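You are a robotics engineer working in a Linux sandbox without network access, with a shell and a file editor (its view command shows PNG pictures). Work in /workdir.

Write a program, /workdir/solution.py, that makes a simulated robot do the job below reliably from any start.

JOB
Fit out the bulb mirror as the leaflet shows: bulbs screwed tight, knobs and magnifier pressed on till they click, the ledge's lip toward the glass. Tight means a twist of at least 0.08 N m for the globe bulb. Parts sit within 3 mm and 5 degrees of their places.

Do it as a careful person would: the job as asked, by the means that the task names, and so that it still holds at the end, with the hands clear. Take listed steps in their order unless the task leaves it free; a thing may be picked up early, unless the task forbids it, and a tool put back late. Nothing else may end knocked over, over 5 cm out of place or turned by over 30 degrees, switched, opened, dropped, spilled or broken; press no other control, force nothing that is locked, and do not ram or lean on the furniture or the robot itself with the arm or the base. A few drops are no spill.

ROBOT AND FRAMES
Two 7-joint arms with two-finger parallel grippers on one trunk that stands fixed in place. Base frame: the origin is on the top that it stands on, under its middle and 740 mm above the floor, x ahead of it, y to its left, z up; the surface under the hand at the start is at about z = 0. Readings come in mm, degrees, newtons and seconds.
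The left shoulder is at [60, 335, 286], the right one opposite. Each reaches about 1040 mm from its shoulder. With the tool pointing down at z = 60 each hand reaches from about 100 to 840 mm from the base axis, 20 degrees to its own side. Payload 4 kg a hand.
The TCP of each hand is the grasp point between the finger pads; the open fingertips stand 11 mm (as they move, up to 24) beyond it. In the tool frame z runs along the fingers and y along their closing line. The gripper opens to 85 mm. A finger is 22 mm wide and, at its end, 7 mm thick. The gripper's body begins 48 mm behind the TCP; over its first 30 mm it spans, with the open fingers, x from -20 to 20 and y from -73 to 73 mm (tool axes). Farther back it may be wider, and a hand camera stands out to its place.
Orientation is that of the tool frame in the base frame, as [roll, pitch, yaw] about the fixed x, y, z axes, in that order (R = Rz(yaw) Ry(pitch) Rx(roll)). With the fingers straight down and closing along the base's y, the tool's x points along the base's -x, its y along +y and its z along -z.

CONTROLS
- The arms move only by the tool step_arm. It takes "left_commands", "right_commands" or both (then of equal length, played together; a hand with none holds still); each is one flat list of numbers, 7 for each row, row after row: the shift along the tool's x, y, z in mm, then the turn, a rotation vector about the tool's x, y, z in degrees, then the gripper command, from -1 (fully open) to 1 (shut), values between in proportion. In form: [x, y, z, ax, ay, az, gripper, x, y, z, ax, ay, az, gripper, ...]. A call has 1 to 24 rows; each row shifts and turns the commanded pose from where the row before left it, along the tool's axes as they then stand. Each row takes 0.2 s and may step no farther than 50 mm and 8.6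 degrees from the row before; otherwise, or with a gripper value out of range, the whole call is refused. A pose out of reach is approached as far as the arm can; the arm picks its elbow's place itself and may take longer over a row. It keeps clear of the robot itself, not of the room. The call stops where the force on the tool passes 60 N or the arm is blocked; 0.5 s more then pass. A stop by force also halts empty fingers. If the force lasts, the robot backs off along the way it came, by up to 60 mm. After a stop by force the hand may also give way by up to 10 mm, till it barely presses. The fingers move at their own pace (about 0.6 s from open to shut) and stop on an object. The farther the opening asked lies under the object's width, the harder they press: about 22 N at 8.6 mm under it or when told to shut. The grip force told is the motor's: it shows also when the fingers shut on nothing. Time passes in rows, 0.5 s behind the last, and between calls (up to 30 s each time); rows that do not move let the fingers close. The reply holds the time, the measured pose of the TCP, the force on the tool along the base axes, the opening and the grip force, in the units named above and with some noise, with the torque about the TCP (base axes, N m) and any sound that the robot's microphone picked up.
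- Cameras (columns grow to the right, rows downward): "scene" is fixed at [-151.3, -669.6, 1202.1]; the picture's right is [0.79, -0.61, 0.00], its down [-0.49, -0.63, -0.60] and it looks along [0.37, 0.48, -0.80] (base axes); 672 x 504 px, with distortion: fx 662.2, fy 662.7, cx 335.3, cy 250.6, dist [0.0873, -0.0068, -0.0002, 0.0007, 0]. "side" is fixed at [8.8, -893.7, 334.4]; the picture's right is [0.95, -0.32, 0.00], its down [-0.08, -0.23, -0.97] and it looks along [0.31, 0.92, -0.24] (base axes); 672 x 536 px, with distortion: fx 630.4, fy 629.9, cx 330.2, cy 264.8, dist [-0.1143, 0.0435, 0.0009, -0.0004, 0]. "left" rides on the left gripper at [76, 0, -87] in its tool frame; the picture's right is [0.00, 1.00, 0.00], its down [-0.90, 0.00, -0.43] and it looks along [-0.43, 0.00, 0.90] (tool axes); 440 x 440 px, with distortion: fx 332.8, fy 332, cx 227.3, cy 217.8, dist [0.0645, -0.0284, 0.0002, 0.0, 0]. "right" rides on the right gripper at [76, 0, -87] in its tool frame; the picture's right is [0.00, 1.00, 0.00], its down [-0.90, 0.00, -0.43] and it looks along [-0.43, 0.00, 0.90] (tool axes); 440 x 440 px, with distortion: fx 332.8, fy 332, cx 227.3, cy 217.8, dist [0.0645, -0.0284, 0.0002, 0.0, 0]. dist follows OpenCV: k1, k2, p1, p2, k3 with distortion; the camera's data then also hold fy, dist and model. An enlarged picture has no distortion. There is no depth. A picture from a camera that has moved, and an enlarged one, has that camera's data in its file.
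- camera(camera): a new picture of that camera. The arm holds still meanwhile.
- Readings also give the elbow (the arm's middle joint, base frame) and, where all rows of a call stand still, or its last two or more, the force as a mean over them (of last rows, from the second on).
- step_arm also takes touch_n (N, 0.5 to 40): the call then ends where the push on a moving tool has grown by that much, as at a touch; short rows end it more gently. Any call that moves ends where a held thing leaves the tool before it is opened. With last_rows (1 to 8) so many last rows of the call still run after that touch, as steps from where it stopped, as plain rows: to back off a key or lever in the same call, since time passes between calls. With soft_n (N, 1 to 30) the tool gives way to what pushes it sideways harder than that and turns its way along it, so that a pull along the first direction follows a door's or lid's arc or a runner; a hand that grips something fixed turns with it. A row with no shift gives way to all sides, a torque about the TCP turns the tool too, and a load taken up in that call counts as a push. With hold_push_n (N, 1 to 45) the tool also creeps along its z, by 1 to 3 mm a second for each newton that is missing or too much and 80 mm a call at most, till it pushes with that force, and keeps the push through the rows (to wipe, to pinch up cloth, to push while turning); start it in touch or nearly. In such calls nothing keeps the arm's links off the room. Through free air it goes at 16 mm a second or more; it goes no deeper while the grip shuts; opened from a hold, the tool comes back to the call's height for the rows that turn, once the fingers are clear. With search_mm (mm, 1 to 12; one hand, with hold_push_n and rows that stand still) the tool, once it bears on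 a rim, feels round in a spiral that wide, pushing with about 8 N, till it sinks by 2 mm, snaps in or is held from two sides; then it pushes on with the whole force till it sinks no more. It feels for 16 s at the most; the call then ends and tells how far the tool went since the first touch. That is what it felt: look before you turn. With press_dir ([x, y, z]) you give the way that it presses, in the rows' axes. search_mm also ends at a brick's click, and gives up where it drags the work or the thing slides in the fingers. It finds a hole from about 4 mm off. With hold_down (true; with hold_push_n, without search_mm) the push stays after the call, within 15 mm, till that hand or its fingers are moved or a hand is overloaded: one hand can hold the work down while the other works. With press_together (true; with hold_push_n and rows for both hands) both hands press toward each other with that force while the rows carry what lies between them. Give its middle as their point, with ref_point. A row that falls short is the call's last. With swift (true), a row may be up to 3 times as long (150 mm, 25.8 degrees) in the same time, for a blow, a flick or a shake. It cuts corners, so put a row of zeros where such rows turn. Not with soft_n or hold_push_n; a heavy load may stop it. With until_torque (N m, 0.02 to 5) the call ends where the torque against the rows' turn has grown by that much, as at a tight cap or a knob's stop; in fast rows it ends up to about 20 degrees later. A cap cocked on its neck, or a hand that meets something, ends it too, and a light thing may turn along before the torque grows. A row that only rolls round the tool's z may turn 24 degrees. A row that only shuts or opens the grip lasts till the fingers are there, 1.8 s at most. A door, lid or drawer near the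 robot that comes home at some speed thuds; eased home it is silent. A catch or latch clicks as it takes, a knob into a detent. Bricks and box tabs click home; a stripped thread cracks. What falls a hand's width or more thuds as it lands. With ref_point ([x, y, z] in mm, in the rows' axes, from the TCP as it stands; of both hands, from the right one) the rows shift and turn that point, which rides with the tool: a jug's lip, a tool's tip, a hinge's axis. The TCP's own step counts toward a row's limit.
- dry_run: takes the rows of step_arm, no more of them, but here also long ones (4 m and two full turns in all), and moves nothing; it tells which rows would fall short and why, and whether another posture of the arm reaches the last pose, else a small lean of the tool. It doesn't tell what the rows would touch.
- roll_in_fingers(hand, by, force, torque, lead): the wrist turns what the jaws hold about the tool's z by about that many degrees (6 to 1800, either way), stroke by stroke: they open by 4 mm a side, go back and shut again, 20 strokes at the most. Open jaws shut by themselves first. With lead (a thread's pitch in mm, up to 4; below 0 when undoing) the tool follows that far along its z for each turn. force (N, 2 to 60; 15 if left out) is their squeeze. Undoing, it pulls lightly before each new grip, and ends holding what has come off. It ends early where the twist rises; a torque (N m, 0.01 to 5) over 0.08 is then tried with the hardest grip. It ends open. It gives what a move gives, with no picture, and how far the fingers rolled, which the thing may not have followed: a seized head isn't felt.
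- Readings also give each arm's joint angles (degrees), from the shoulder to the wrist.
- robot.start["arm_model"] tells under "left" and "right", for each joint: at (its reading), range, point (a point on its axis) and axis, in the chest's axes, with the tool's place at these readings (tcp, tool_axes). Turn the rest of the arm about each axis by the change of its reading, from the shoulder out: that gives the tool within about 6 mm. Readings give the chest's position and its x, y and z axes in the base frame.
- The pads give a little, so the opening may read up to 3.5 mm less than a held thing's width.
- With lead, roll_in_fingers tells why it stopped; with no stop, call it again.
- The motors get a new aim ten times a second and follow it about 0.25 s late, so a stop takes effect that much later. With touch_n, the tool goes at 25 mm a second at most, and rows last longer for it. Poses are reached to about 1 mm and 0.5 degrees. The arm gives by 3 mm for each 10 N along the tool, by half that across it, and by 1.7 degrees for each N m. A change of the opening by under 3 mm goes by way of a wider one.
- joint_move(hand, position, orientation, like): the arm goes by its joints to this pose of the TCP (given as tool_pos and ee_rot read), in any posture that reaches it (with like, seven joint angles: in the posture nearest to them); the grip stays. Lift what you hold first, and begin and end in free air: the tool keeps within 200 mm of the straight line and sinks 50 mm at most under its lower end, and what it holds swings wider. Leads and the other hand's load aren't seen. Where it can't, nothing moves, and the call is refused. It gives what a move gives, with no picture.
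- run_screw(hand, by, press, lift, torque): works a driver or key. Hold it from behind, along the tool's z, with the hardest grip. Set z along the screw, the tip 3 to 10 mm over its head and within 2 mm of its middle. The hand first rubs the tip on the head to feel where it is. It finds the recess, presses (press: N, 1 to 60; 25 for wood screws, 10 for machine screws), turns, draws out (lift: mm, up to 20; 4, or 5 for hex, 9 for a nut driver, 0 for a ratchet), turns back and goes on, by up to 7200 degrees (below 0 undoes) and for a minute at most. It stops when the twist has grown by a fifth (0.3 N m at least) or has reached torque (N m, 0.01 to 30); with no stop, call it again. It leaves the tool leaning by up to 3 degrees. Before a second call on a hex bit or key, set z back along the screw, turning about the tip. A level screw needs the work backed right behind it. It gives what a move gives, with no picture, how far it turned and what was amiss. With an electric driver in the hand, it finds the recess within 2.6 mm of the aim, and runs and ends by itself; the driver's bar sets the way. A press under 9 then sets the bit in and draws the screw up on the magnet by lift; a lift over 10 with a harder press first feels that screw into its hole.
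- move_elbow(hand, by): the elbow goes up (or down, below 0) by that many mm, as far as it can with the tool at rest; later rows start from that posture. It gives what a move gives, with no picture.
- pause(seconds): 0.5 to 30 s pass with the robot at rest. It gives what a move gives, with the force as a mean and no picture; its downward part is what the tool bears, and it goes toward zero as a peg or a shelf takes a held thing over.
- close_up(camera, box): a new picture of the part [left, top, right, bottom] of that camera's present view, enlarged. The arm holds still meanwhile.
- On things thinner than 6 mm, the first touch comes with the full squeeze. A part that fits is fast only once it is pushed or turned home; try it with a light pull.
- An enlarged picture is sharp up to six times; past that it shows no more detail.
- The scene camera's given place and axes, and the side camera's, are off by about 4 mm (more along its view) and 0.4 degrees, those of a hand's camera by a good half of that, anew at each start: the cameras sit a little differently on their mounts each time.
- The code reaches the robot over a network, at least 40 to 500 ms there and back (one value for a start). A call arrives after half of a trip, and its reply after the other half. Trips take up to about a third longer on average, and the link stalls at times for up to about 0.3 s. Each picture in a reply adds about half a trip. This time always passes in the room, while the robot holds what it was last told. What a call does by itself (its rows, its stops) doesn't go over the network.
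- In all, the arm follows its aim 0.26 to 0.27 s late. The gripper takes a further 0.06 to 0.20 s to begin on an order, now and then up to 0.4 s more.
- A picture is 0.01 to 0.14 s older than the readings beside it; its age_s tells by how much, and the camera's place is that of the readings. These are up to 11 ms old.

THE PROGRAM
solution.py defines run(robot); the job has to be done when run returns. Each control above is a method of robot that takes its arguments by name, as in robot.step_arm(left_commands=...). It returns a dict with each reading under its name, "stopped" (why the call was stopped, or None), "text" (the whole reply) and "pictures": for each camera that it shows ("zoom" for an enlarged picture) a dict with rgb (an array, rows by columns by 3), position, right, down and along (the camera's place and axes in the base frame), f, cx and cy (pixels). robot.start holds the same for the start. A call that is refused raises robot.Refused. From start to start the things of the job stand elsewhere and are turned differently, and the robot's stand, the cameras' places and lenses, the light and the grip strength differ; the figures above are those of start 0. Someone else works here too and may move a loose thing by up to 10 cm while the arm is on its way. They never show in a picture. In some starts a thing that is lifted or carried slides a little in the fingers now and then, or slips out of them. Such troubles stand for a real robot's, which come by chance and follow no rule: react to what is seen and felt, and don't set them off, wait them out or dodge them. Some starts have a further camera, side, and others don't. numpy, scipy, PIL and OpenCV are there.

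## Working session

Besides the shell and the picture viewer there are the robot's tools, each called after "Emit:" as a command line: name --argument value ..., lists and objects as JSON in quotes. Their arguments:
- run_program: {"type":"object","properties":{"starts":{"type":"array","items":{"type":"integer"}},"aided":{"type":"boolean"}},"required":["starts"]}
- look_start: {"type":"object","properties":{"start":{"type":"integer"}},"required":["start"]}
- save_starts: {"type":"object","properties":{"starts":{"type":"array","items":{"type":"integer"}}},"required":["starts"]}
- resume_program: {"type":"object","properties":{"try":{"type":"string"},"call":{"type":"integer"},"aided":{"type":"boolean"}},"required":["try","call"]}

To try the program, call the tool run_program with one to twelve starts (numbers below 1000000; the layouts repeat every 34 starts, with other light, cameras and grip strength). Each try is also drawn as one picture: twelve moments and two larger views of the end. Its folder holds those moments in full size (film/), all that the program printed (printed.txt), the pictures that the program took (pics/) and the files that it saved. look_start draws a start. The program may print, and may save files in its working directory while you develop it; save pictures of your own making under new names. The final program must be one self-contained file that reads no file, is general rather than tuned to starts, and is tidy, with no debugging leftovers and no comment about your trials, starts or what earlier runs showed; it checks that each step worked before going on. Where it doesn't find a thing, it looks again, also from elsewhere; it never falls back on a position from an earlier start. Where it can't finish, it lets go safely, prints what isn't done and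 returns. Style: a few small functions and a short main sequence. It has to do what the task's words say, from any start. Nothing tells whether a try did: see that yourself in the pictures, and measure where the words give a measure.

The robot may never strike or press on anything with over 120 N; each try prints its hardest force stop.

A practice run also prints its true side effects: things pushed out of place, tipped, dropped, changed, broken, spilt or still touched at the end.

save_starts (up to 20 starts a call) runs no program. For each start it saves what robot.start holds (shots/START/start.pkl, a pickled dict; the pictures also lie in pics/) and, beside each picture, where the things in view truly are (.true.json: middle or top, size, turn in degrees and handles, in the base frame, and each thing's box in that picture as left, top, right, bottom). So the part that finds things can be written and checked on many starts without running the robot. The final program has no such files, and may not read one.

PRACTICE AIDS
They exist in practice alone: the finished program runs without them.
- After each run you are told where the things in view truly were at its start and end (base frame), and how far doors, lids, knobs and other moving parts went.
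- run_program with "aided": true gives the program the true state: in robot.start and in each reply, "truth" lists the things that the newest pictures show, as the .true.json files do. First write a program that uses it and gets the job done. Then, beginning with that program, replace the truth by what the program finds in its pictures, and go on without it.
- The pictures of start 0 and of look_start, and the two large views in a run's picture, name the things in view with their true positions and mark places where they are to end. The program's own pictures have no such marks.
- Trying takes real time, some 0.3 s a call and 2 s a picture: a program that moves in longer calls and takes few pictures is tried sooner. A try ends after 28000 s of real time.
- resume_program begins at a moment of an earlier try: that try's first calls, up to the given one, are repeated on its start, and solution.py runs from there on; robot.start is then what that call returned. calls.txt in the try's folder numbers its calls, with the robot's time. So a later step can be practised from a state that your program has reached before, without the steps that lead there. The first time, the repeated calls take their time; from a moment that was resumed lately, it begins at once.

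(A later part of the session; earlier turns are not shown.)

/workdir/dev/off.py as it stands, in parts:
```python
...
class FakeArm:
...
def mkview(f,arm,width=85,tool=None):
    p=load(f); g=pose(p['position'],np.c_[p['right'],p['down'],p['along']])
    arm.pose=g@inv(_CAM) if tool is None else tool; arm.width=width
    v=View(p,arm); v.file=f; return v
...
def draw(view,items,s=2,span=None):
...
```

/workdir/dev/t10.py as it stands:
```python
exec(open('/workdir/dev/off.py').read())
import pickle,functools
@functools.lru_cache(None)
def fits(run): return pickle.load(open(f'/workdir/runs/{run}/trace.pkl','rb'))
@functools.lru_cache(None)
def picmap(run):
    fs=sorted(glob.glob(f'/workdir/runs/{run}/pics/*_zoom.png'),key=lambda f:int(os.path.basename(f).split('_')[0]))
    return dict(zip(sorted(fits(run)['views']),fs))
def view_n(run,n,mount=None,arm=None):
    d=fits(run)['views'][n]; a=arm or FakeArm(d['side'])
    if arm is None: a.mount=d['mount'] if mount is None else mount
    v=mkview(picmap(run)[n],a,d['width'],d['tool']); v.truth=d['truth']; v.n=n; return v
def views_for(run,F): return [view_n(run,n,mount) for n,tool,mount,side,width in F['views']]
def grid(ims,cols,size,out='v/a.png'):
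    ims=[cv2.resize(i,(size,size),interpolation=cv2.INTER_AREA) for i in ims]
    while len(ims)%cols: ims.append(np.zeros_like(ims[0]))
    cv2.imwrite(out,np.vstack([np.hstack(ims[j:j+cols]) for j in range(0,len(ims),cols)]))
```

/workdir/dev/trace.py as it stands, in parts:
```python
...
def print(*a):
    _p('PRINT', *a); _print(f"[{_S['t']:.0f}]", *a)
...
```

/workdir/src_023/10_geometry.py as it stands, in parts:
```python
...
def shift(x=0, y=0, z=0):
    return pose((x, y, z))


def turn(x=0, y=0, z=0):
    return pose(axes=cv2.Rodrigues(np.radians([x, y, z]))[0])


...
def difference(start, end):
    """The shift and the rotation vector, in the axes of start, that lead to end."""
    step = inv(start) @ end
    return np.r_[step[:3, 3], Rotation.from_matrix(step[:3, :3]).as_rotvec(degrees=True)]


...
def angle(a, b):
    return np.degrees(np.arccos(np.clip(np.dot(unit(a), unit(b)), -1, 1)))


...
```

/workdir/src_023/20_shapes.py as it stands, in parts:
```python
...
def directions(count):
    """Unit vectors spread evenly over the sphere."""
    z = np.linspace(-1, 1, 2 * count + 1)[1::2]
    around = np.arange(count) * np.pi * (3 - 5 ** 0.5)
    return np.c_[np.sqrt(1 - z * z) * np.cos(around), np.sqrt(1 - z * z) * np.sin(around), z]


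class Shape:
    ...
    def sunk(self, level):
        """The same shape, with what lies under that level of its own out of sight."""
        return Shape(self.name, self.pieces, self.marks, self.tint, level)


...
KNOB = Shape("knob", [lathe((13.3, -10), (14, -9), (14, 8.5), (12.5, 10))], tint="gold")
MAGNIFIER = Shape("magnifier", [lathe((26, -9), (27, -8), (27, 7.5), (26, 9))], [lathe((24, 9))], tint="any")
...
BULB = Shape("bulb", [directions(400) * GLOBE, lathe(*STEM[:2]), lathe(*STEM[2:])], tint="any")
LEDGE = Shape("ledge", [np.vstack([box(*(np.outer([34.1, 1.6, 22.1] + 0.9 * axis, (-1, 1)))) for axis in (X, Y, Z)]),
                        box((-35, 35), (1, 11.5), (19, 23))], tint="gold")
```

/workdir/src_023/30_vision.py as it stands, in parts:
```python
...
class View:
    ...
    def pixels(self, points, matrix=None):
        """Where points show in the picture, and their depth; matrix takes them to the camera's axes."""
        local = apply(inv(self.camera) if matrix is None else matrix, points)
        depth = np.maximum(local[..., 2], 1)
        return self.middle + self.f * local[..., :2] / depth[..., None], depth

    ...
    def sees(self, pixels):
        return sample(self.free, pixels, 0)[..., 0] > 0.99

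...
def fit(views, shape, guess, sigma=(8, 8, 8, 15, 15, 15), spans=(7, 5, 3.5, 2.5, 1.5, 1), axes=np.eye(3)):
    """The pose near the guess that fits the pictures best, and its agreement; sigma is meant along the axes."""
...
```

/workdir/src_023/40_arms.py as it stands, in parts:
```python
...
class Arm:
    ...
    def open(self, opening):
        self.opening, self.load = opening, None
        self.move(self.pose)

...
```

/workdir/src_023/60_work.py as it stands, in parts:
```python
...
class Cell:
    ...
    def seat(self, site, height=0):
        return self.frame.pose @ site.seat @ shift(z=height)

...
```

Emit:
run_program --starts '[56243,247328,52919,621190,149366,323670,467981,161718,603419,132258,637058,344722]'

```text
start 56243: the program ran to its end; ended at 2233 s after 811 calls; force stops 0; side effects: none; picture: runs/023_start56243/film.png
truly, at the start (base frame, mm): bulb mirror frame middle [320.0, 16.0, 29.0], turned 160.0 degrees; phone ledge middle [184.0, -225.0, 12.0], turned -4.0 degrees; globe bulb middle [544.0, 320.0, 35.0], turned -178.0 degrees; globe bulb middle [315.0, 431.0, 41.0], turned 48.0 degrees; globe bulb middle [158.0, 267.0, 16.0], turned -106.0 degrees; globe bulb middle [185.0, 357.0, 35.0], turned -105.0 degrees; globe bulb middle [240.0, 431.0, 41.0], turned 35.0 degrees; globe bulb middle [483.0, 442.0, 41.0], turned -47.0 degrees; dimmer knob middle [250.0, -298.0, 16.0], turned -6.0 degrees; dimmer knob middle [489.0, -257.0, 16.0], turned 57.0 degrees; round magnifier middle [260.0, -363.0, 15.0], turned 32.0 degrees; bulb mirror leaflet middle [643.0, 55.0, 133.0], turned -90.0 degrees; blue work board middle [363.0, 55.0, 8.0], turned -90.0 degrees; bulb holder middle [363.0, 345.0,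 17.0], turned -90.0 degrees; dressing table light button middle [738.0, -380.0, 363.0], slid to -0.0 (shut 0.0, open 3.0)
truly, at the end (base frame, mm): bulb mirror frame middle [319.0, 16.0, 29.0], turned 160.0 degrees; phone ledge middle [353.0, 110.0, 47.0], turned 159.0 degrees; globe bulb middle [433.0, -37.0, 59.0], turned -137.0 degrees; globe bulb middle [461.0, 38.0, 60.0], turned 60.0 degrees; globe bulb middle [171.0, -25.0, 59.0], turned 85.0 degrees; globe bulb middle [226.0, 125.0, 59.0], turned -93.0 degrees; globe bulb middle [405.0, -112.0, 59.0], turned 45.0 degrees; globe bulb middle [199.0, 50.0, 59.0], turned -52.0 degrees; dimmer knob middle [426.0, 88.0, 52.0], turned 50.0 degrees; dimmer knob middle [285.0, 140.0, 52.0], turned 76.0 degrees; round magnifier middle [243.0, -31.0, 51.0], turned 26.0 degrees; bulb holder middle [363.0, 345.0, 17.0], turned -90.0 degrees
truly, parts that move: dressing table light button slides from 0 (shut) to 3 (open) mm: -0 at the start, -0 to -0 on the way, -0 at the end
The mirror is fitted out.

start 247328: the program ran to its end; ended at 2187 s after 807 calls; force stops 0; side effects: none; picture: runs/023_start247328/film.png
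truly, at the start (base frame, mm): bulb mirror frame middle [358.0, -45.0, 29.0], turned -90.0 degrees; phone ledge middle [178.0, -242.0, 11.0], turned 71.0 degrees; globe bulb middle [179.0, 208.0, 35.0], turned -93.0 degrees; globe bulb middle [245.0, 362.0, 41.0], turned -4.0 degrees; globe bulb middle [488.0, 357.0, 22.0], turned 76.0 degrees; globe bulb middle [315.0, 382.0, 41.0], turned 168.0 degrees; globe bulb middle [518.0, 275.0, 41.0], turned -130.0 degrees; globe bulb middle [241.0, 270.0, 41.0], turned 44.0 degrees; dimmer knob middle [196.0, -14.0, 16.0], turned -60.0 degrees; dimmer knob middle [166.0, -365.0, 10.0], turned -95.0 degrees; round magnifier middle [515.0, -337.0, 15.0], turned 143.0 degrees; bulb mirror leaflet middle [643.0, -45.0, 133.0], turned -90.0 degrees; blue work board middle [363.0, -45.0, 8.0], turned -90.0 degrees; bulb holder middle [363.0, 245.0, 17.0], turned -90.0 degrees
truly, at the end (base frame, mm): bulb mirror frame middle [358.0, -45.0, 29.0], turned -90.0 degrees; phone ledge middle [258.0, -45.0, 47.0], turned -90.0 degrees; globe bulb middle [289.0, -170.0, 59.0], turned -120.0 degrees; globe bulb middle [367.0, 80.0, 59.0], turned 43.0 degrees; globe bulb middle [449.0, -169.0, 59.0], turned -52.0 degrees; globe bulb middle [369.0, -170.0, 59.0], turned 169.0 degrees; globe bulb middle [447.0, 81.0, 59.0], turned -129.0 degrees; globe bulb middle [287.0, 80.0, 59.0], turned 88.0 degrees; dimmer knob middle [254.0, -120.0, 52.0], turned 42.0 degrees; dimmer knob middle [253.0, 30.0, 52.0], turned 73.0 degrees; round magnifier middle [428.0, -99.0, 51.0], turned -159.0 degrees; bulb holder middle [363.0, 245.0, 17.0], turned -90.0 degrees
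truly, parts that move: dressing table light button slides from 0 (shut) to 3 (open) mm: -0 at the start, -0 to -0 on the way, -0 at the end; ceiling light button slides from 0 (shut) to 3 (open) mm: -0 at the start, -0 to -0 on the way, -0 at the end
The mirror is fitted out.

start 52919: the program ran to its end; ended at 2110 s after 755 calls; force stops 0; side effects: none; picture: runs/023_start52919/film.png
truly, at the start (base frame, mm): bulb mirror frame middle [324.0, -1.0, 29.0], turned -15.0 degrees; phone ledge middle [294.0, -421.0, 13.0], turned -2.0 degrees; globe bulb middle [286.0, 288.0, 45.0], turned -90.0 degrees; globe bulb middle [276.0, 385.0, 41.0], turned 137.0 degrees; globe bulb middle [386.0, 380.0, 41.0], turned -103.0 degrees; globe bulb middle [201.0, 290.0, 41.0], turned -124.0 degrees; globe bulb middle [529.0, 258.0, 41.0], turned 64.0 degrees; globe bulb middle [438.0, 211.0, 45.0], turned -90.0 degrees; dimmer knob middle [607.0, -406.0, 10.0], turned -149.0 degrees; dimmer knob middle [455.0, -283.0, 16.0], turned 63.0 degrees; round magnifier middle [353.0, -287.0, 15.0], turned -81.0 degrees; bulb mirror leaflet middle [650.0, -73.0, 133.0], turned -89.0 degrees; bulb holder middle [362.0, 250.0, 17.0], turned -90.0 degrees; dressing table light button middle [738.0, -480.0, 363.0], slid to -0.0 (shut 0.0, open 3.0); blue work board middle [360.0, -40.0, 8.0], turned -90.0 degrees; ceiling light button middle [738.0, -540.0, 363.0], slid to -0.0 (shut 0.0, open 3.0)
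truly, at the end (base frame, mm): bulb mirror frame middle [325.0, -1.0, 29.0], turned -15.0 degrees; phone ledge middle [299.0, -98.0, 47.0], turned -15.0 degrees; globe bulb middle [427.0, -102.0, 59.0], turned -105.0 degrees; globe bulb middle [448.0, -25.0, 59.0], turned 168.0 degrees; globe bulb middle [207.0, 41.0, 59.0], turned -163.0 degrees; globe bulb middle [186.0, -36.0, 59.0], turned -78.0 degrees; globe bulb middle [228.0, 118.0, 59.0], turned 6.0 degrees; globe bulb middle [469.0, 52.0, 59.0], turned -15.0 degrees; dimmer knob middle [370.0, -122.0, 52.0], turned -106.0 degrees; dimmer knob middle [225.0, -82.0, 52.0], turned -123.0 degrees; round magnifier middle [397.0, 52.0, 51.0], turned -22.0 degrees; bulb holder middle [362.0, 250.0, 17.0], turned -90.0 degrees
truly, parts that move: dressing table light button slides from 0 (shut) to 3 (open) mm: -0 at the start, -0 to -0 on the way, -0 at the end; ceiling light button slides from 0 (shut) to 3 (open) mm: -0 at the start, -0 to -0 on the way, -0 at the end
The mirror is fitted out.

start 621190: the program ran to its end; ended at 2334 s after 858 calls; force stops 0; side effects: none; picture: runs/023_start621190/film.png
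truly, at the start (base frame, mm): bulb mirror frame middle [358.0, 105.0, 29.0], turned -90.0 degrees; phone ledge middle [344.0, -296.0, 13.0], turned -105.0 degrees; globe bulb middle [83.0, 452.0, 15.0], turned 14.0 degrees; globe bulb middle [179.0, 258.0, 35.0], turned -128.0 degrees; globe bulb middle [418.0, 489.0, 41.0], turned -36.0 degrees; globe bulb middle [495.0, 513.0, 41.0], turned 134.0 degrees; globe bulb middle [228.0, 421.0, 41.0], turned 77.0 degrees; globe bulb middle [466.0, 309.0, 41.0], turned 112.0 degrees; dimmer knob middle [512.0, -211.0, 16.0], turned -76.0 degrees; dimmer knob middle [227.0, -143.0, 16.0], turned -168.0 degrees; round magnifier middle [222.0, -262.0, 15.0], turned 68.0 degrees; blue work board middle [363.0, 105.0, 8.0], turned -90.0 degrees; bulb holder middle [363.0, 395.0, 17.0], turned -90.0 degrees; bulb mirror leaflet middle [650.0, 129.0, 133.0], turned -89.0 degrees
truly, at the end (base frame, mm): bulb mirror frame middle [358.0, 106.0, 29.0], turned -90.0 degrees; phone ledge middle [259.0, 105.0, 47.0], turned -90.0 degrees; globe bulb middle [448.0, -19.0, 59.0], turned 68.0 degrees; globe bulb middle [288.0, -19.0, 59.0], turned -67.0 degrees; globe bulb middle [368.0, 231.0, 59.0], turned -48.0 degrees; globe bulb middle [368.0, -19.0, 59.0], turned 15.0 degrees; globe bulb middle [448.0, 231.0, 59.0], turned -43.0 degrees; globe bulb middle [288.0, 231.0, 59.0], turned 84.0 degrees; dimmer knob middle [254.0, 181.0, 52.0], turned -10.0 degrees; dimmer knob middle [254.0, 31.0, 52.0], turned -133.0 degrees; round magnifier middle [428.0, 51.0, 51.0], turned 68.0 degrees; bulb holder middle [363.0, 395.0, 17.0], turned -90.0 degrees
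The mirror is fitted out.

start 149366: the program ran to its end; ended at 2138 s after 822 calls; force stops 0; side effects: none; picture: runs/023_start149366/film.png
truly, at the start (base frame, mm): bulb mirror frame middle [358.0, -95.0, 29.0], turned -90.0 degrees; phone ledge middle [224.0, -388.0, 13.0], turned 73.0 degrees; globe bulb middle [333.0, 322.0, 41.0], turned -93.0 degrees; globe bulb middle [400.0, 314.0, 41.0], turned 17.0 degrees; globe bulb middle [323.0, 100.0, 41.0], turned 5.0 degrees; globe bulb middle [470.0, 299.0, 41.0], turned 78.0 degrees; globe bulb middle [228.0, 300.0, 41.0], turned -91.0 degrees; globe bulb middle [212.0, 169.0, 41.0], turned -25.0 degrees; dimmer knob middle [333.0, -454.0, 16.0], turned -122.0 degrees; dimmer knob middle [196.0, -189.0, 16.0], turned 133.0 degrees; round magnifier middle [322.0, -311.0, 15.0], turned 12.0 degrees; bulb mirror leaflet middle [643.0, -95.0, 133.0], turned -90.0 degrees; bulb holder middle [363.0, 195.0, 17.0], turned -90.0 degrees; blue work board middle [363.0, -95.0, 8.0], turned -90.0 degrees; dressing table light button middle [738.0, -530.0, 363.0], slid to -0.0 (shut 0.0, open 3.0)
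truly, at the end (base frame, mm): bulb mirror frame middle [358.0, -94.0, 29.0], turned -90.0 degrees; phone ledge middle [259.0, -94.0, 47.0], turned -90.0 degrees; globe bulb middle [448.0, 30.0, 59.0], turned -122.0 degrees; globe bulb middle [288.0, 31.0, 59.0], turned -71.0 degrees; globe bulb middle [287.0, -219.0, 59.0], turned 96.0 degrees; globe bulb middle [368.0, 30.0, 59.0], turned 17.0 degrees; globe bulb middle [367.0, -220.0, 59.0], turned -74.0 degrees; globe bulb middle [447.0, -220.0, 59.0], turned -143.0 degrees; dimmer knob middle [254.0, -19.0, 52.0], turned -90.0 degrees; dimmer knob middle [254.0, -169.0, 52.0], turned 14.0 degrees; round magnifier middle [428.0, -150.0, 51.0], turned -95.0 degrees; bulb holder middle [363.0, 195.0, 17.0], turned -90.0 degrees
truly, parts that move: dressing table light button slides from 0 (shut) to 3 (open) mm: -0 at the start, -0 to -0 on the way, -0 at the end
The mirror is fitted out.

start 323670: the program ran to its end; ended at 2055 s after 785 calls; force stops 0; side effects: none; picture: runs/023_start323670/film.png
truly, at the start (base frame, mm): bulb mirror frame middle [356.0, 31.0, 29.0], turned -90.0 degrees; phone ledge middle [559.0, -268.0, 10.0], turned -44.0 degrees; globe bulb middle [212.0, 349.0, 41.0], turned -20.0 degrees; globe bulb middle [485.0, 370.0, 41.0], turned 166.0 degrees; globe bulb middle [235.0, 435.0, 41.0], turned 115.0 degrees; globe bulb middle [285.0, 283.0, 45.0], turned -90.0 degrees; globe bulb middle [151.0, 78.0, 16.0], turned -81.0 degrees; globe bulb middle [193.0, 274.0, 41.0], turned 50.0 degrees; dimmer knob middle [187.0, -314.0, 15.0], turned 104.0 degrees; dimmer knob middle [450.0, -369.0, 16.0], turned -3.0 degrees; round magnifier middle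 [332.0, -324.0, 15.0], turned 38.0 degrees; bulb holder middle [361.0, 321.0, 17.0], turned -90.0 degrees; bulb mirror leaflet middle [651.0, 51.0, 133.0], turned -90.0 degrees; blue work board middle [361.0, 31.0, 8.0], turned -90.0 degrees; dressing table light button middle [738.0, -380.0, 363.0], slid to -0.0 (shut 0.0, open 3.0); ceiling light button middle [738.0, -440.0, 363.0], slid to -0.0 (shut 0.0, open 3.0)
truly, at the end (base frame, mm): bulb mirror frame middle [356.0, 31.0, 29.0], turned -90.0 degrees; phone ledge middle [257.0, 30.0, 47.0], turned -90.0 degrees; globe bulb middle [286.0, 156.0, 59.0], turned -35.0 degrees; globe bulb middle [366.0, 156.0, 59.0], turned 60.0 degrees; globe bulb middle [446.0, 156.0, 59.0], turned 146.0 degrees; globe bulb middle [287.0, -94.0, 59.0], turned -133.0 degrees; globe bulb middle [447.0, -94.0, 59.0], turned -143.0 degrees; globe bulb middle [367.0, -94.0, 59.0], turned 110.0 degrees; dimmer knob middle [253.0, -44.0, 52.0], turned 139.0 degrees; dimmer knob middle [252.0, 106.0, 52.0], turned -158.0 degrees; round magnifier middle [427.0, -24.0, 51.0], turned 111.0 degrees; bulb holder middle [361.0, 321.0, 17.0], turned -90.0 degrees
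truly, parts that move: dressing table light button slides from 0 (shut) to 3 (open) mm: -0 at the start, -0 to -0 on the way, -0 at the end; ceiling light button slides from 0 (shut) to 3 (open) mm: -0 at the start, -0 to -0 on the way, -0 at the end
The mirror is fitted out.

start 467981: the program ran to its end; ended at 2636 s after 902 calls; force stops 0; side effects: none; picture: runs/023_start467981/film.png
truly, at the start (base frame, mm): bulb mirror frame middle [255.0, 17.0, 28.0], turned 3.0 degrees; phone ledge middle [140.0, -211.0, 12.0], turned -122.0 degrees; globe bulb middle [251.0, 397.0, 41.0], turned -116.0 degrees; globe bulb middle [132.0, 266.0, 35.0], turned -58.0 degrees; globe bulb middle [327.0, 429.0, 41.0], turned -161.0 degrees; globe bulb middle [144.0, 235.0, 25.0], turned 75.0 degrees; globe bulb middle [440.0, 344.0, 41.0], turned -137.0 degrees; globe bulb middle [479.0, 255.0, 41.0], turned 94.0 degrees; dimmer knob middle [294.0, -277.0, 16.0], turned 78.0 degrees; dimmer knob middle [557.0, -346.0, 10.0], turned 159.0 degrees; round magnifier middle [337.0, -189.0, 15.0], turned 63.0 degrees; blue work board middle [313.0, 5.0, 8.0], turned -90.0 degrees; bulb mirror leaflet middle [593.0, 5.0, 133.0], turned -90.0 degrees; bulb holder middle [313.0, 295.0, 17.0], turned -90.0 degrees
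truly, at the end (base frame, mm): bulb mirror frame middle [254.0, 18.0, 28.0], turned 2.0 degrees; phone ledge middle [257.0, -81.0, 46.0], turned 2.0 degrees; globe bulb middle [128.0, 23.0, 57.0], turned -158.0 degrees; globe bulb middle [381.0, -48.0, 59.0], turned -24.0 degrees; globe bulb middle [131.0, -57.0, 57.0], turned -171.0 degrees; globe bulb middle [375.0, 112.0, 59.0], turned -51.0 degrees; globe bulb middle [125.0, 103.0, 57.0], turned -118.0 degrees; globe bulb middle [378.0, 32.0, 59.0], turned -23.0 degrees; dimmer knob middle [182.0, -89.0, 50.0], turned 31.0 degrees; dimmer knob middle [332.0, -83.0, 52.0], turned -116.0 degrees; round magnifier middle [306.0, 90.0, 50.0], turned -25.0 degrees; bulb holder middle [313.0, 295.0, 17.0], turned -90.0 degrees; ceiling light button middle [688.0, -490.0, 363.0], slid to -0.0 (shut 0.0, open 3.0); dressing table light button middle [688.0, -430.0, 363.0], slid to -0.0 (shut 0.0, open 3.0)
truly, parts that move: ceiling light button slides from 0 (shut) to 3 (open) mm: -0 at the start, -0 to -0 on the way, -0 at the end; dressing table light button slides from 0 (shut) to 3 (open) mm: -0 at the start, -0 to -0 on the way, -0 at the end
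The mirror is fitted out.

start 161718: the program ran to its end; ended at 2448 s after 921 calls; force stops 0; side effects: none; picture: runs/023_start161718/film.png
truly, at the start (base frame, mm): bulb mirror frame middle [236.0, -9.0, 28.0], turned 174.0 degrees; phone ledge middle [215.0, -349.0, 13.0], turned 55.0 degrees; globe bulb middle [458.0, 196.0, 41.0], turned 150.0 degrees; globe bulb middle [192.0, 281.0, 41.0], turned -106.0 degrees; globe bulb middle [321.0, 357.0, 41.0], turned 138.0 degrees; globe bulb middle [198.0, 352.0, 41.0], turned 78.0 degrees; globe bulb middle [473.0, 282.0, 41.0], turned -172.0 degrees; globe bulb middle [185.0, 200.0, 41.0], turned 86.0 degrees; dimmer knob middle [452.0, -399.0, 16.0], turned -71.0 degrees; dimmer knob middle [333.0, -406.0, 16.0], turned 156.0 degrees; round magnifier middle [137.0, -212.0, 12.0], turned 20.0 degrees; bulb mirror leaflet middle [636.0, -38.0, 133.0], turned -93.0 degrees; blue work board middle [331.0, -38.0, 8.0], turned -91.0 degrees; bulb holder middle [337.0, 252.0, 17.0], turned -91.0 degrees
truly, at the end (base frame, mm): bulb mirror frame middle [236.0, -8.0, 28.0], turned 174.0 degrees; phone ledge middle [246.0, 90.0, 46.0], turned 174.0 degrees; globe bulb middle [101.0, -84.0, 57.0], turned 146.0 degrees; globe bulb middle [350.0, -111.0, 59.0], turned -124.0 degrees; globe bulb middle [367.0, 48.0, 60.0], turned 90.0 degrees; globe bulb middle [110.0, -5.0, 57.0], turned 120.0 degrees; globe bulb middle [359.0, -32.0, 60.0], turned -175.0 degrees; globe bulb middle [119.0, 75.0, 57.0], turned 82.0 degrees; dimmer knob middle [321.0, 87.0, 52.0], turned -2.0 degrees; dimmer knob middle [172.0, 103.0, 50.0], turned -3.0 degrees; round magnifier middle [173.0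, -72.0, 49.0], turned -1.0 degrees; bulb holder middle [337.0, 252.0, 17.0], turned -91.0 degrees
The mirror is fitted out.

start 603419: the program ran to its end; ended at 2209 s after 861 calls; force stops 0; side effects: none; picture: runs/023_start603419/film.png
truly, at the start (base frame, mm): bulb mirror frame middle [358.0, -45.0, 29.0], turned -90.0 degrees; phone ledge middle [211.0, -407.0, 13.0], turned 164.0 degrees; globe bulb middle [465.0, 374.0, 41.0], turned -71.0 degrees; globe bulb middle [317.0, 346.0, 41.0], turned -15.0 degrees; globe bulb middle [343.0, 157.0, 41.0], turned -84.0 degrees; globe bulb middle [516.0, 297.0, 41.0], turned 125.0 degrees; globe bulb middle [207.0, 221.0, 41.0], turned 9.0 degrees; globe bulb middle [183.0, 133.0, 35.0], turned -5.0 degrees; dimmer knob middle [182.0, -190.0, 13.0], turned 18.0 degrees; dimmer knob middle [449.0, -236.0, 16.0], turned -16.0 degrees; round magnifier middle [206.0, -344.0, 15.0], turned 150.0 degrees; blue work board middle [363.0, -45.0, 8.0], turned -90.0 degrees; bulb mirror leaflet middle [650.0, -69.0, 133.0], turned -89.0 degrees; bulb holder middle [363.0, 245.0, 17.0], turned -90.0 degrees
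truly, at the end (base frame, mm): bulb mirror frame middle [358.0, -45.0, 29.0], turned -90.0 degrees; phone ledge middle [259.0, -45.0, 47.0], turned -90.0 degrees; globe bulb middle [368.0, 80.0, 59.0], turned -56.0 degrees; globe bulb middle [288.0, 80.0, 59.0], turned 29.0 degrees; globe bulb middle [288.0, -170.0, 59.0], turned -70.0 degrees; globe bulb middle [448.0, 80.0, 59.0], turned 4.0 degrees; globe bulb middle [368.0, -170.0, 59.0], turned -80.0 degrees; globe bulb middle [448.0, -170.0, 59.0], turned -65.0 degrees; dimmer knob middle [254.0, 30.0, 52.0], turned 146.0 degrees; dimmer knob middle [254.0, -120.0, 52.0], turned -66.0 degrees; round magnifier middle [428.0, -100.0, 51.0], turned 180.0 degrees; bulb holder middle [363.0, 245.0, 17.0], turned -90.0 degrees
Looking again: the left hand missed the knob.
The mirror is fitted out.

start 132258: the program ran to its end; ended at 2377 s after 818 calls; force stops 0; side effects: none; picture: runs/023_start132258/film.png
truly, at the start (base frame, mm): bulb mirror frame middle [355.0, -17.0, 29.0], turned 89.0 degrees; phone ledge middle [513.0, -336.0, 13.0], turned 151.0 degrees; globe bulb middle [295.0, 325.0, 41.0], turned 138.0 degrees; globe bulb middle [498.0, 281.0, 41.0], turned -162.0 degrees; globe bulb middle [498.0, 202.0, 41.0], turned -167.0 degrees; globe bulb middle [213.0, 279.0, 41.0], turned 83.0 degrees; globe bulb middle [363.0, 207.0, 45.0], turned -90.0 degrees; globe bulb middle [407.0, 371.0, 41.0], turned 89.0 degrees; dimmer knob middle [178.0, -112.0, 10.0], turned 110.0 degrees; dimmer knob middle [312.0, -449.0, 16.0], turned -25.0 degrees; round magnifier middle [194.0, -333.0, 15.0], turned 39.0 degrees; blue work board middle [363.0, -45.0, 8.0], turned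 -90.0 degrees; bulb mirror leaflet middle [643.0, -45.0, 133.0], turned -90.0 degrees; bulb holder middle [363.0, 245.0, 17.0], turned -90.0 degrees
truly, at the end (base frame, mm): bulb mirror frame middle [355.0, -16.0, 29.0], turned 89.0 degrees; phone ledge middle [455.0, -18.0, 47.0], turned 89.0 degrees; globe bulb middle [343.0, -141.0, 59.0], turned -88.0 degrees; globe bulb middle [423.0, -143.0, 59.0], turned 56.0 degrees; globe bulb middle [348.0, 109.0, 59.0], turned 97.0 degrees; globe bulb middle [268.0, 111.0, 59.0], turned -60.0 degrees; globe bulb middle [263.0, -139.0, 59.0], turned 14.0 degrees; dimmer knob middle [461.0, 57.0, 52.0], turned -163.0 degrees; dimmer knob middle [458.0, -93.0, 52.0], turned 108.0 degrees; round magnifier middle [286.0, 40.0, 51.0], turned 21.0 degrees; bulb holder middle [363.0, 245.0, 17.0], turned -90.0 degrees
The mirror is fitted out.

start 637058: the program ran to its end; ended at 2064 s after 812 calls; force stops 0; side effects: none; picture: runs/023_start637058/film.png
truly, at the start (base frame, mm): bulb mirror frame middle [260.0, -94.0, 28.0], turned -12.0 degrees; phone ledge middle [402.0, -296.0, 9.0], turned 71.0 degrees; globe bulb middle [349.0, 361.0, 41.0], turned -129.0 degrees; globe bulb middle [364.0, 140.0, 41.0], turned 34.0 degrees; globe bulb middle [239.0, 125.0, 41.0], turned -134.0 degrees; globe bulb middle [478.0, 380.0, 41.0], turned -36.0 degrees; globe bulb middle [280.0, 347.0, 41.0], turned -169.0 degrees; globe bulb middle [495.0, 198.0, 41.0], turned -168.0 degrees; dimmer knob middle [344.0, -294.0, 16.0], turned -110.0 degrees; dimmer knob middle [349.0, -433.0, 16.0], turned -90.0 degrees; round magnifier middle [263.0, -359.0, 15.0], turned -34.0 degrees; bulb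 mirror leaflet middle [643.0, -45.0, 133.0], turned -90.0 degrees; blue work board middle [350.0, -30.0, 8.0], turned -90.0 degrees; bulb holder middle [351.0, 260.0, 17.0], turned -90.0 degrees
truly, at the end (base frame, mm): bulb mirror frame middle [258.0, -95.0, 28.0], turned -11.0 degrees; phone ledge middle [239.0, -193.0, 46.0], turned -12.0 degrees; globe bulb middle [122.0, -139.0, 57.0], turned -155.0 degrees; globe bulb middle [138.0, -61.0, 57.0], turned -65.0 degrees; globe bulb middle [383.0, -110.0, 60.0], turned 142.0 degrees; globe bulb middle [367.0, -188.0, 59.0], turned -137.0 degrees; globe bulb middle [153.0, 18.0, 57.0], turned -179.0 degrees; globe bulb middle [398.0, -32.0, 60.0], turned -179.0 degrees; dimmer knob middle [311.0, -212.0, 52.0], turned -14.0 degrees; dimmer knob middle [164.0, -182.0, 50.0], turned -43.0 degrees; round magnifier middle [326.0, -37.0, 51.0], turned -47.0 degrees; bulb holder middle [351.0, 260.0, 17.0], turned -90.0 degrees
The mirror is fitted out.

start 344722: the program ran to its end; ended at 2407 s after 795 calls; force stops 0; side effects: none; picture: runs/023_start344722/film.png
truly, at the start (base frame, mm): bulb mirror frame middle [283.0, -45.0, 29.0], turned 98.0 degrees; phone ledge middle [259.0, -411.0, 13.0], turned 59.0 degrees; globe bulb middle [136.0, 260.0, 35.0], turned -36.0 degrees; globe bulb middle [171.0, 383.0, 41.0], turned 146.0 degrees; globe bulb middle [491.0, 309.0, 35.0], turned 158.0 degrees; globe bulb middle [208.0, 208.0, 41.0], turned 119.0 degrees; globe bulb middle [315.0, 415.0, 41.0], turned 71.0 degrees; globe bulb middle [381.0, 390.0, 41.0], turned 53.0 degrees; dimmer knob middle [277.0, -338.0, 16.0], turned -154.0 degrees; dimmer knob middle [330.0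, -385.0, 16.0], turned -55.0 degrees; round magnifier middle [362.0, -310.0, 15.0], turned 15.0 degrees; bulb holder middle [313.0, 295.0, 17.0], turned -90.0 degrees; bulb mirror leaflet middle [593.0, 18.0, 133.0], turned -90.0 degrees; dressing table light button middle [688.0, -430.0, 363.0], slid to -0.0 (shut 0.0, open 3.0); blue work board middle [313.0, 5.0, 8.0], turned -90.0 degrees
truly, at the end (base frame, mm): bulb mirror frame middle [282.0, -44.0, 29.0], turned 98.0 degrees; phone ledge middle [381.0, -30.0, 47.0], turned 98.0 degrees; globe bulb middle [175.0, 66.0, 59.0], turned -12.0 degrees; globe bulb middle [254.0, 78.0, 59.0], turned 142.0 degrees; globe bulb middle [333.0, 90.0, 59.0], turned -177.0 degrees; globe bulb middle [212.0, -181.0, 59.0], turned 100.0 degrees; globe bulb middle [370.0, -158.0, 59.0], turned 65.0 degrees; globe bulb middle [291.0, -169.0, 59.0], turned 92.0 degrees; dimmer knob middle [374.0, 45.0, 52.0], turned 155.0 degrees; dimmer knob middle [396.0, -103.0, 52.0], turned -20.0 degrees; round magnifier middle [205.0, 0.0, 51.0], turned 52.0 degrees; bulb holder middle [313.0, 295.0, 17.0], turned -90.0 degrees; dressing table light button middle [688.0, -430.0, 363.0], slid to -0.0 (shut 0.0, open 3.0)
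truly, parts that move: dressing table light button slides from 0 (shut) to 3 (open) mm: -0 at the start, -0 to -0 on the way, -0 at the end
The mirror is fitted out.
```

```bash
cd /workdir; md5sum solution.py; ls runs/023_start132258 runs/023_start132258/film; grep -n "roll_in" runs/023_start132258/calls.txt | tail -3 | cut -c1-300; tail -3 runs/023_start132258/calls.txt | cut -c1-200; cat runs/023_start132258/printed.txt | cut -c1-300; ls runs/023_start132258/pics | tail -6
```

```text
34a03d7eaf547d8b2c6405c80561cbac  solution.py
runs/023_start132258:
calls.txt
film
film.png
pics
printed.txt
solution.py

runs/023_start132258/film:
00_0s.png
01_59s.png
02_130s.png
03_221s.png
04_354s.png
05_546s.png
06_853s.png
07_1122s.png
08_1392s.png
09_1636s.png
10_2032s.png
11_2377s.png
797:797 2316.0 s roll_in_fingers
799:799 2327.2 s roll_in_fingers
802:802 2344.1 s roll_in_fingers
816 2373.0 s joint_move
817 2374.1 s step_arm
818 2376.3 s joint_move
The mirror is fitted out.
820_zoom.json
820_zoom.png
872_zoom.json
872_zoom.png
876_zoom.json
876_zoom.png
```

View /workdir/runs/023_start132258/film.png

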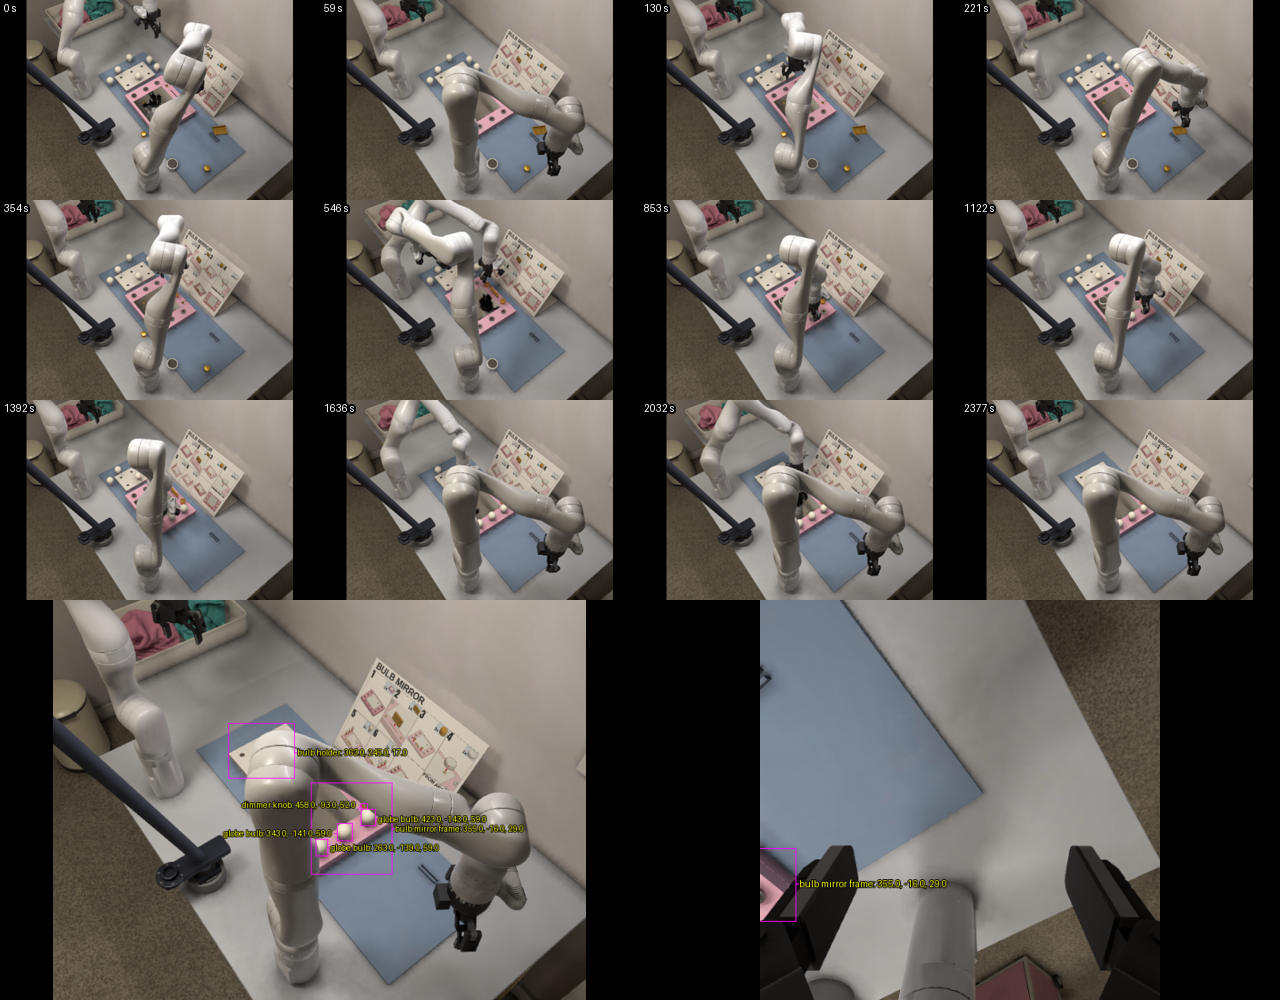

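```bash
cd /workdir && cat > tools/check.py <<'EOF'
"""end positions (as told after a run) against the seats: lines 'start | fx fy yaw | ledge x y z yaw | bulbs | knobs | magnifier'"""
import sys, numpy as np
SEAT=dict(l=[(0,-104.5,47)],b=[(x,y,59) for x in(-125,125) for y in(5,-75,85)],k=[(-75,-109,52),(75,-109,52)],m=[(55,65,51)])
for line in sys.stdin:
    s,*g=[x.split() for x in line.split('|')]; f,l,b,k,m=[np.array(x,float) for x in g]
    a=np.radians(f[2]); P=[];Q=[];N={}
    for n,pts in dict(l=l[:3].reshape(-1,3),b=b.reshape(-1,3),k=k.reshape(-1,3),m=m.reshape(-1,3)).items():
        used=set()
        for p in pts:
            loc=complex(*(p[:2]-f[:2]))*np.exp(-1j*a)-5j
            j=int(np.argmin([abs(loc-complex(*q[:2])) for q in SEAT[n]])); used.add(j); P.append((loc.real,loc.imag,p[2])); Q.append(SEAT[n][j])
        N[n]=len(used)
    P,Q=np.array(P),np.array(Q,float); zp,zq=P[:,0]+1j*P[:,1],Q[:,0]+1j*Q[:,1]
    r=np.clip(np.angle((zq.conj()*zp).sum()),-.0087,.0087); side=abs(zp*np.exp(-1j*r)-zq).max()   # yaw is told to 1 degree
    A=np.c_[Q[:,:2],np.ones(len(Q))]; dz=P[:,2]-Q[:,2]; c=np.linalg.lstsq(A,dz,rcond=None)[0]
    print(s[0],N,f'sideways<={side:.1f} height<={abs(dz-A@c).max()+max(c[2],0):.1f} (frame slope {np.degrees(np.hypot(*c[:2])):.1f})',f'ledge turn {(l[3]-f[2]+180)%360-180:.0f}' if len(l) else 'ledge not listed')
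EOF
python3 tools/check.py <<'EOF'
56243|319 16 160|353 110 47 159|433 -37 59 461 38 60 171 -25 59 226 125 59 405 -112 59 199 50 59|426 88 52 285 140 52|243 -31 51
247328|358 -45 -90|258 -45 47 -90|289 -170 59 367 80 59 449 -169 59 369 -170 59 447 81 59 287 80 59|254 -120 52 253 30 52|428 -99 51
52919|325 -1 -15|299 -98 47 -15|427 -102 59 448 -25 59 207 41 59 186 -36 59 228 118 59 469 52 59|370 -122 52 225 -82 52|397 52 51
621190|358 106 -90|259 105 47 -90|448 -19 59 288 -19 59 368 231 59 368 -19 59 448 231 59 288 231 59|254 181 52 254 31 52|428 51 51
149366|358 -94 -90|259 -94 47 -90|448 30 59 288 31 59 287 -219 59 368 30 59 367 -220 59 447 -220 59|254 -19 52 254 -169 52|428 -150 51
323670|356 31 -90|257 30 47 -90|286 156 59 366 156 59 446 156 59 287 -94 59 447 -94 59 367 -94 59|253 -44 52 252 106 52|427 -24 51
467981|254 18 2|257 -81 46 2|128 23 57 381 -48 59 131 -57 57 375 112 59 125 103 57 378 32 59|182 -89 50 332 -83 52|306 90 50
161718|236 -8 174|246 90 46 174|101 -84 57 350 -111 59 367 48 60 110 -5 57 359 -32 60 119 75 57|321 87 52 172 103 50|173 -72 49
603419|358 -45 -90|259 -45 47 -90|368 80 59 288 80 59 288 -170 59 448 80 59 368 -170 59 448 -170 59|254 30 52 254 -120 52|428 -100 51
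132258|355 -16 89|455 -18 47 89|343 -141 59 423 -143 59 348 109 59 268 111 59 263 -139 59|461 57 52 458 -93 52|286 40 51
637058|258 -95 -11|239 -193 46 -12|122 -139 57 138 -61 57 383 -110 60 367 -188 59 153 18 57 398 -32 60|311 -212 52 164 -182 50|326 -37 51
344722|282 -44 98|381 -30 47 98|175 66 59 254 78 59 333 90 59 212 -181 59 370 -158 59 291 -169 59|374 45 52 396 -103 52|205 0 51
EOF
cat > tools/seat.py <<'EOF'
"""measure one seated part in a run's last pictures that show it: seat.py run shape x y z(origin) [yaw]"""
import sys; A=sys.argv[1:]; sys.argv=sys.argv[:1]
exec(open('/workdir/dev/t10.py').read())
shape={'bulb':BULB,'knob':KNOB,'magnifier':MAGNIFIER,'ledge':LEDGE}[A[1]]; p=np.array(A[2:5],float); T=shift(*p)@turn(z=float(A[5]) if len(A)>5 else 0)
V=[]
for f in sorted(glob.glob(f'runs/{A[0]}/pics/*_zoom.png'),key=lambda f:-int(os.path.basename(f).split('_')[0])):
    v=mkview(f,FakeArm('x')); px=v.pixels(p+20*directions(20))[0]
    if v.sees(px).all(): V.append(v)
    if len(V)==2: break
W,ag=fit(V,shape.sunk(41.2-p[2]),T,(4,4,6,2,2,2))
print([os.path.basename(v.file) for v in V],'off (uncalibrated camera)',difference(T,W),'agreement',round(ag,2))
grid([draw(v,[(shape.sunk(41.2-p[2]),T)],1) for v in V],2,440)
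EOF
python3 tools/seat.py 023_start132258 bulb 428 107.5 75.2
```

```text
56243 {'l': 1, 'b': 6, 'k': 2, 'm': 1} sideways<=0.9 height<=0.8 (frame slope 0.1) ledge turn -1
247328 {'l': 1, 'b': 6, 'k': 2, 'm': 1} sideways<=0.9 height<=0.0 (frame slope 0.0) ledge turn 0
52919 {'l': 1, 'b': 6, 'k': 2, 'm': 1} sideways<=1.1 height<=0.0 (frame slope 0.0) ledge turn 0
621190 {'l': 1, 'b': 6, 'k': 2, 'm': 1} sideways<=1.1 height<=0.0 (frame slope 0.0) ledge turn 0
149366 {'l': 1, 'b': 6, 'k': 2, 'm': 1} sideways<=1.1 height<=0.0 (frame slope 0.0) ledge turn 0
323670 {'l': 1, 'b': 6, 'k': 2, 'm': 1} sideways<=0.8 height<=0.0 (frame slope 0.0) ledge turn 0
467981 {'l': 1, 'b': 6, 'k': 2, 'm': 1} sideways<=1.0 height<=0.4 (frame slope 0.5) ledge turn 0
161718 {'l': 1, 'b': 6, 'k': 2, 'm': 1} sideways<=1.1 height<=0.5 (frame slope 0.6) ledge turn 0
603419 {'l': 1, 'b': 6, 'k': 2, 'm': 1} sideways<=0.5 height<=0.0 (frame slope 0.0) ledge turn 0
132258 {'l': 1, 'b': 5, 'k': 2, 'm': 1} sideways<=0.8 height<=0.0 (frame slope 0.0) ledge turn 0
637058 {'l': 1, 'b': 6, 'k': 2, 'm': 1} sideways<=0.7 height<=0.5 (frame slope 0.6) ledge turn -1
344722 {'l': 1, 'b': 6, 'k': 2, 'm': 1} sideways<=0.9 height<=0.0 (frame slope 0.0) ledge turn 0
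['820_zoom.png', '788_zoom.png'] off (uncalibrated camera) [ 1.27 -1.66  0.72  1.18  0.42 -0.06] agreement 0.51
```

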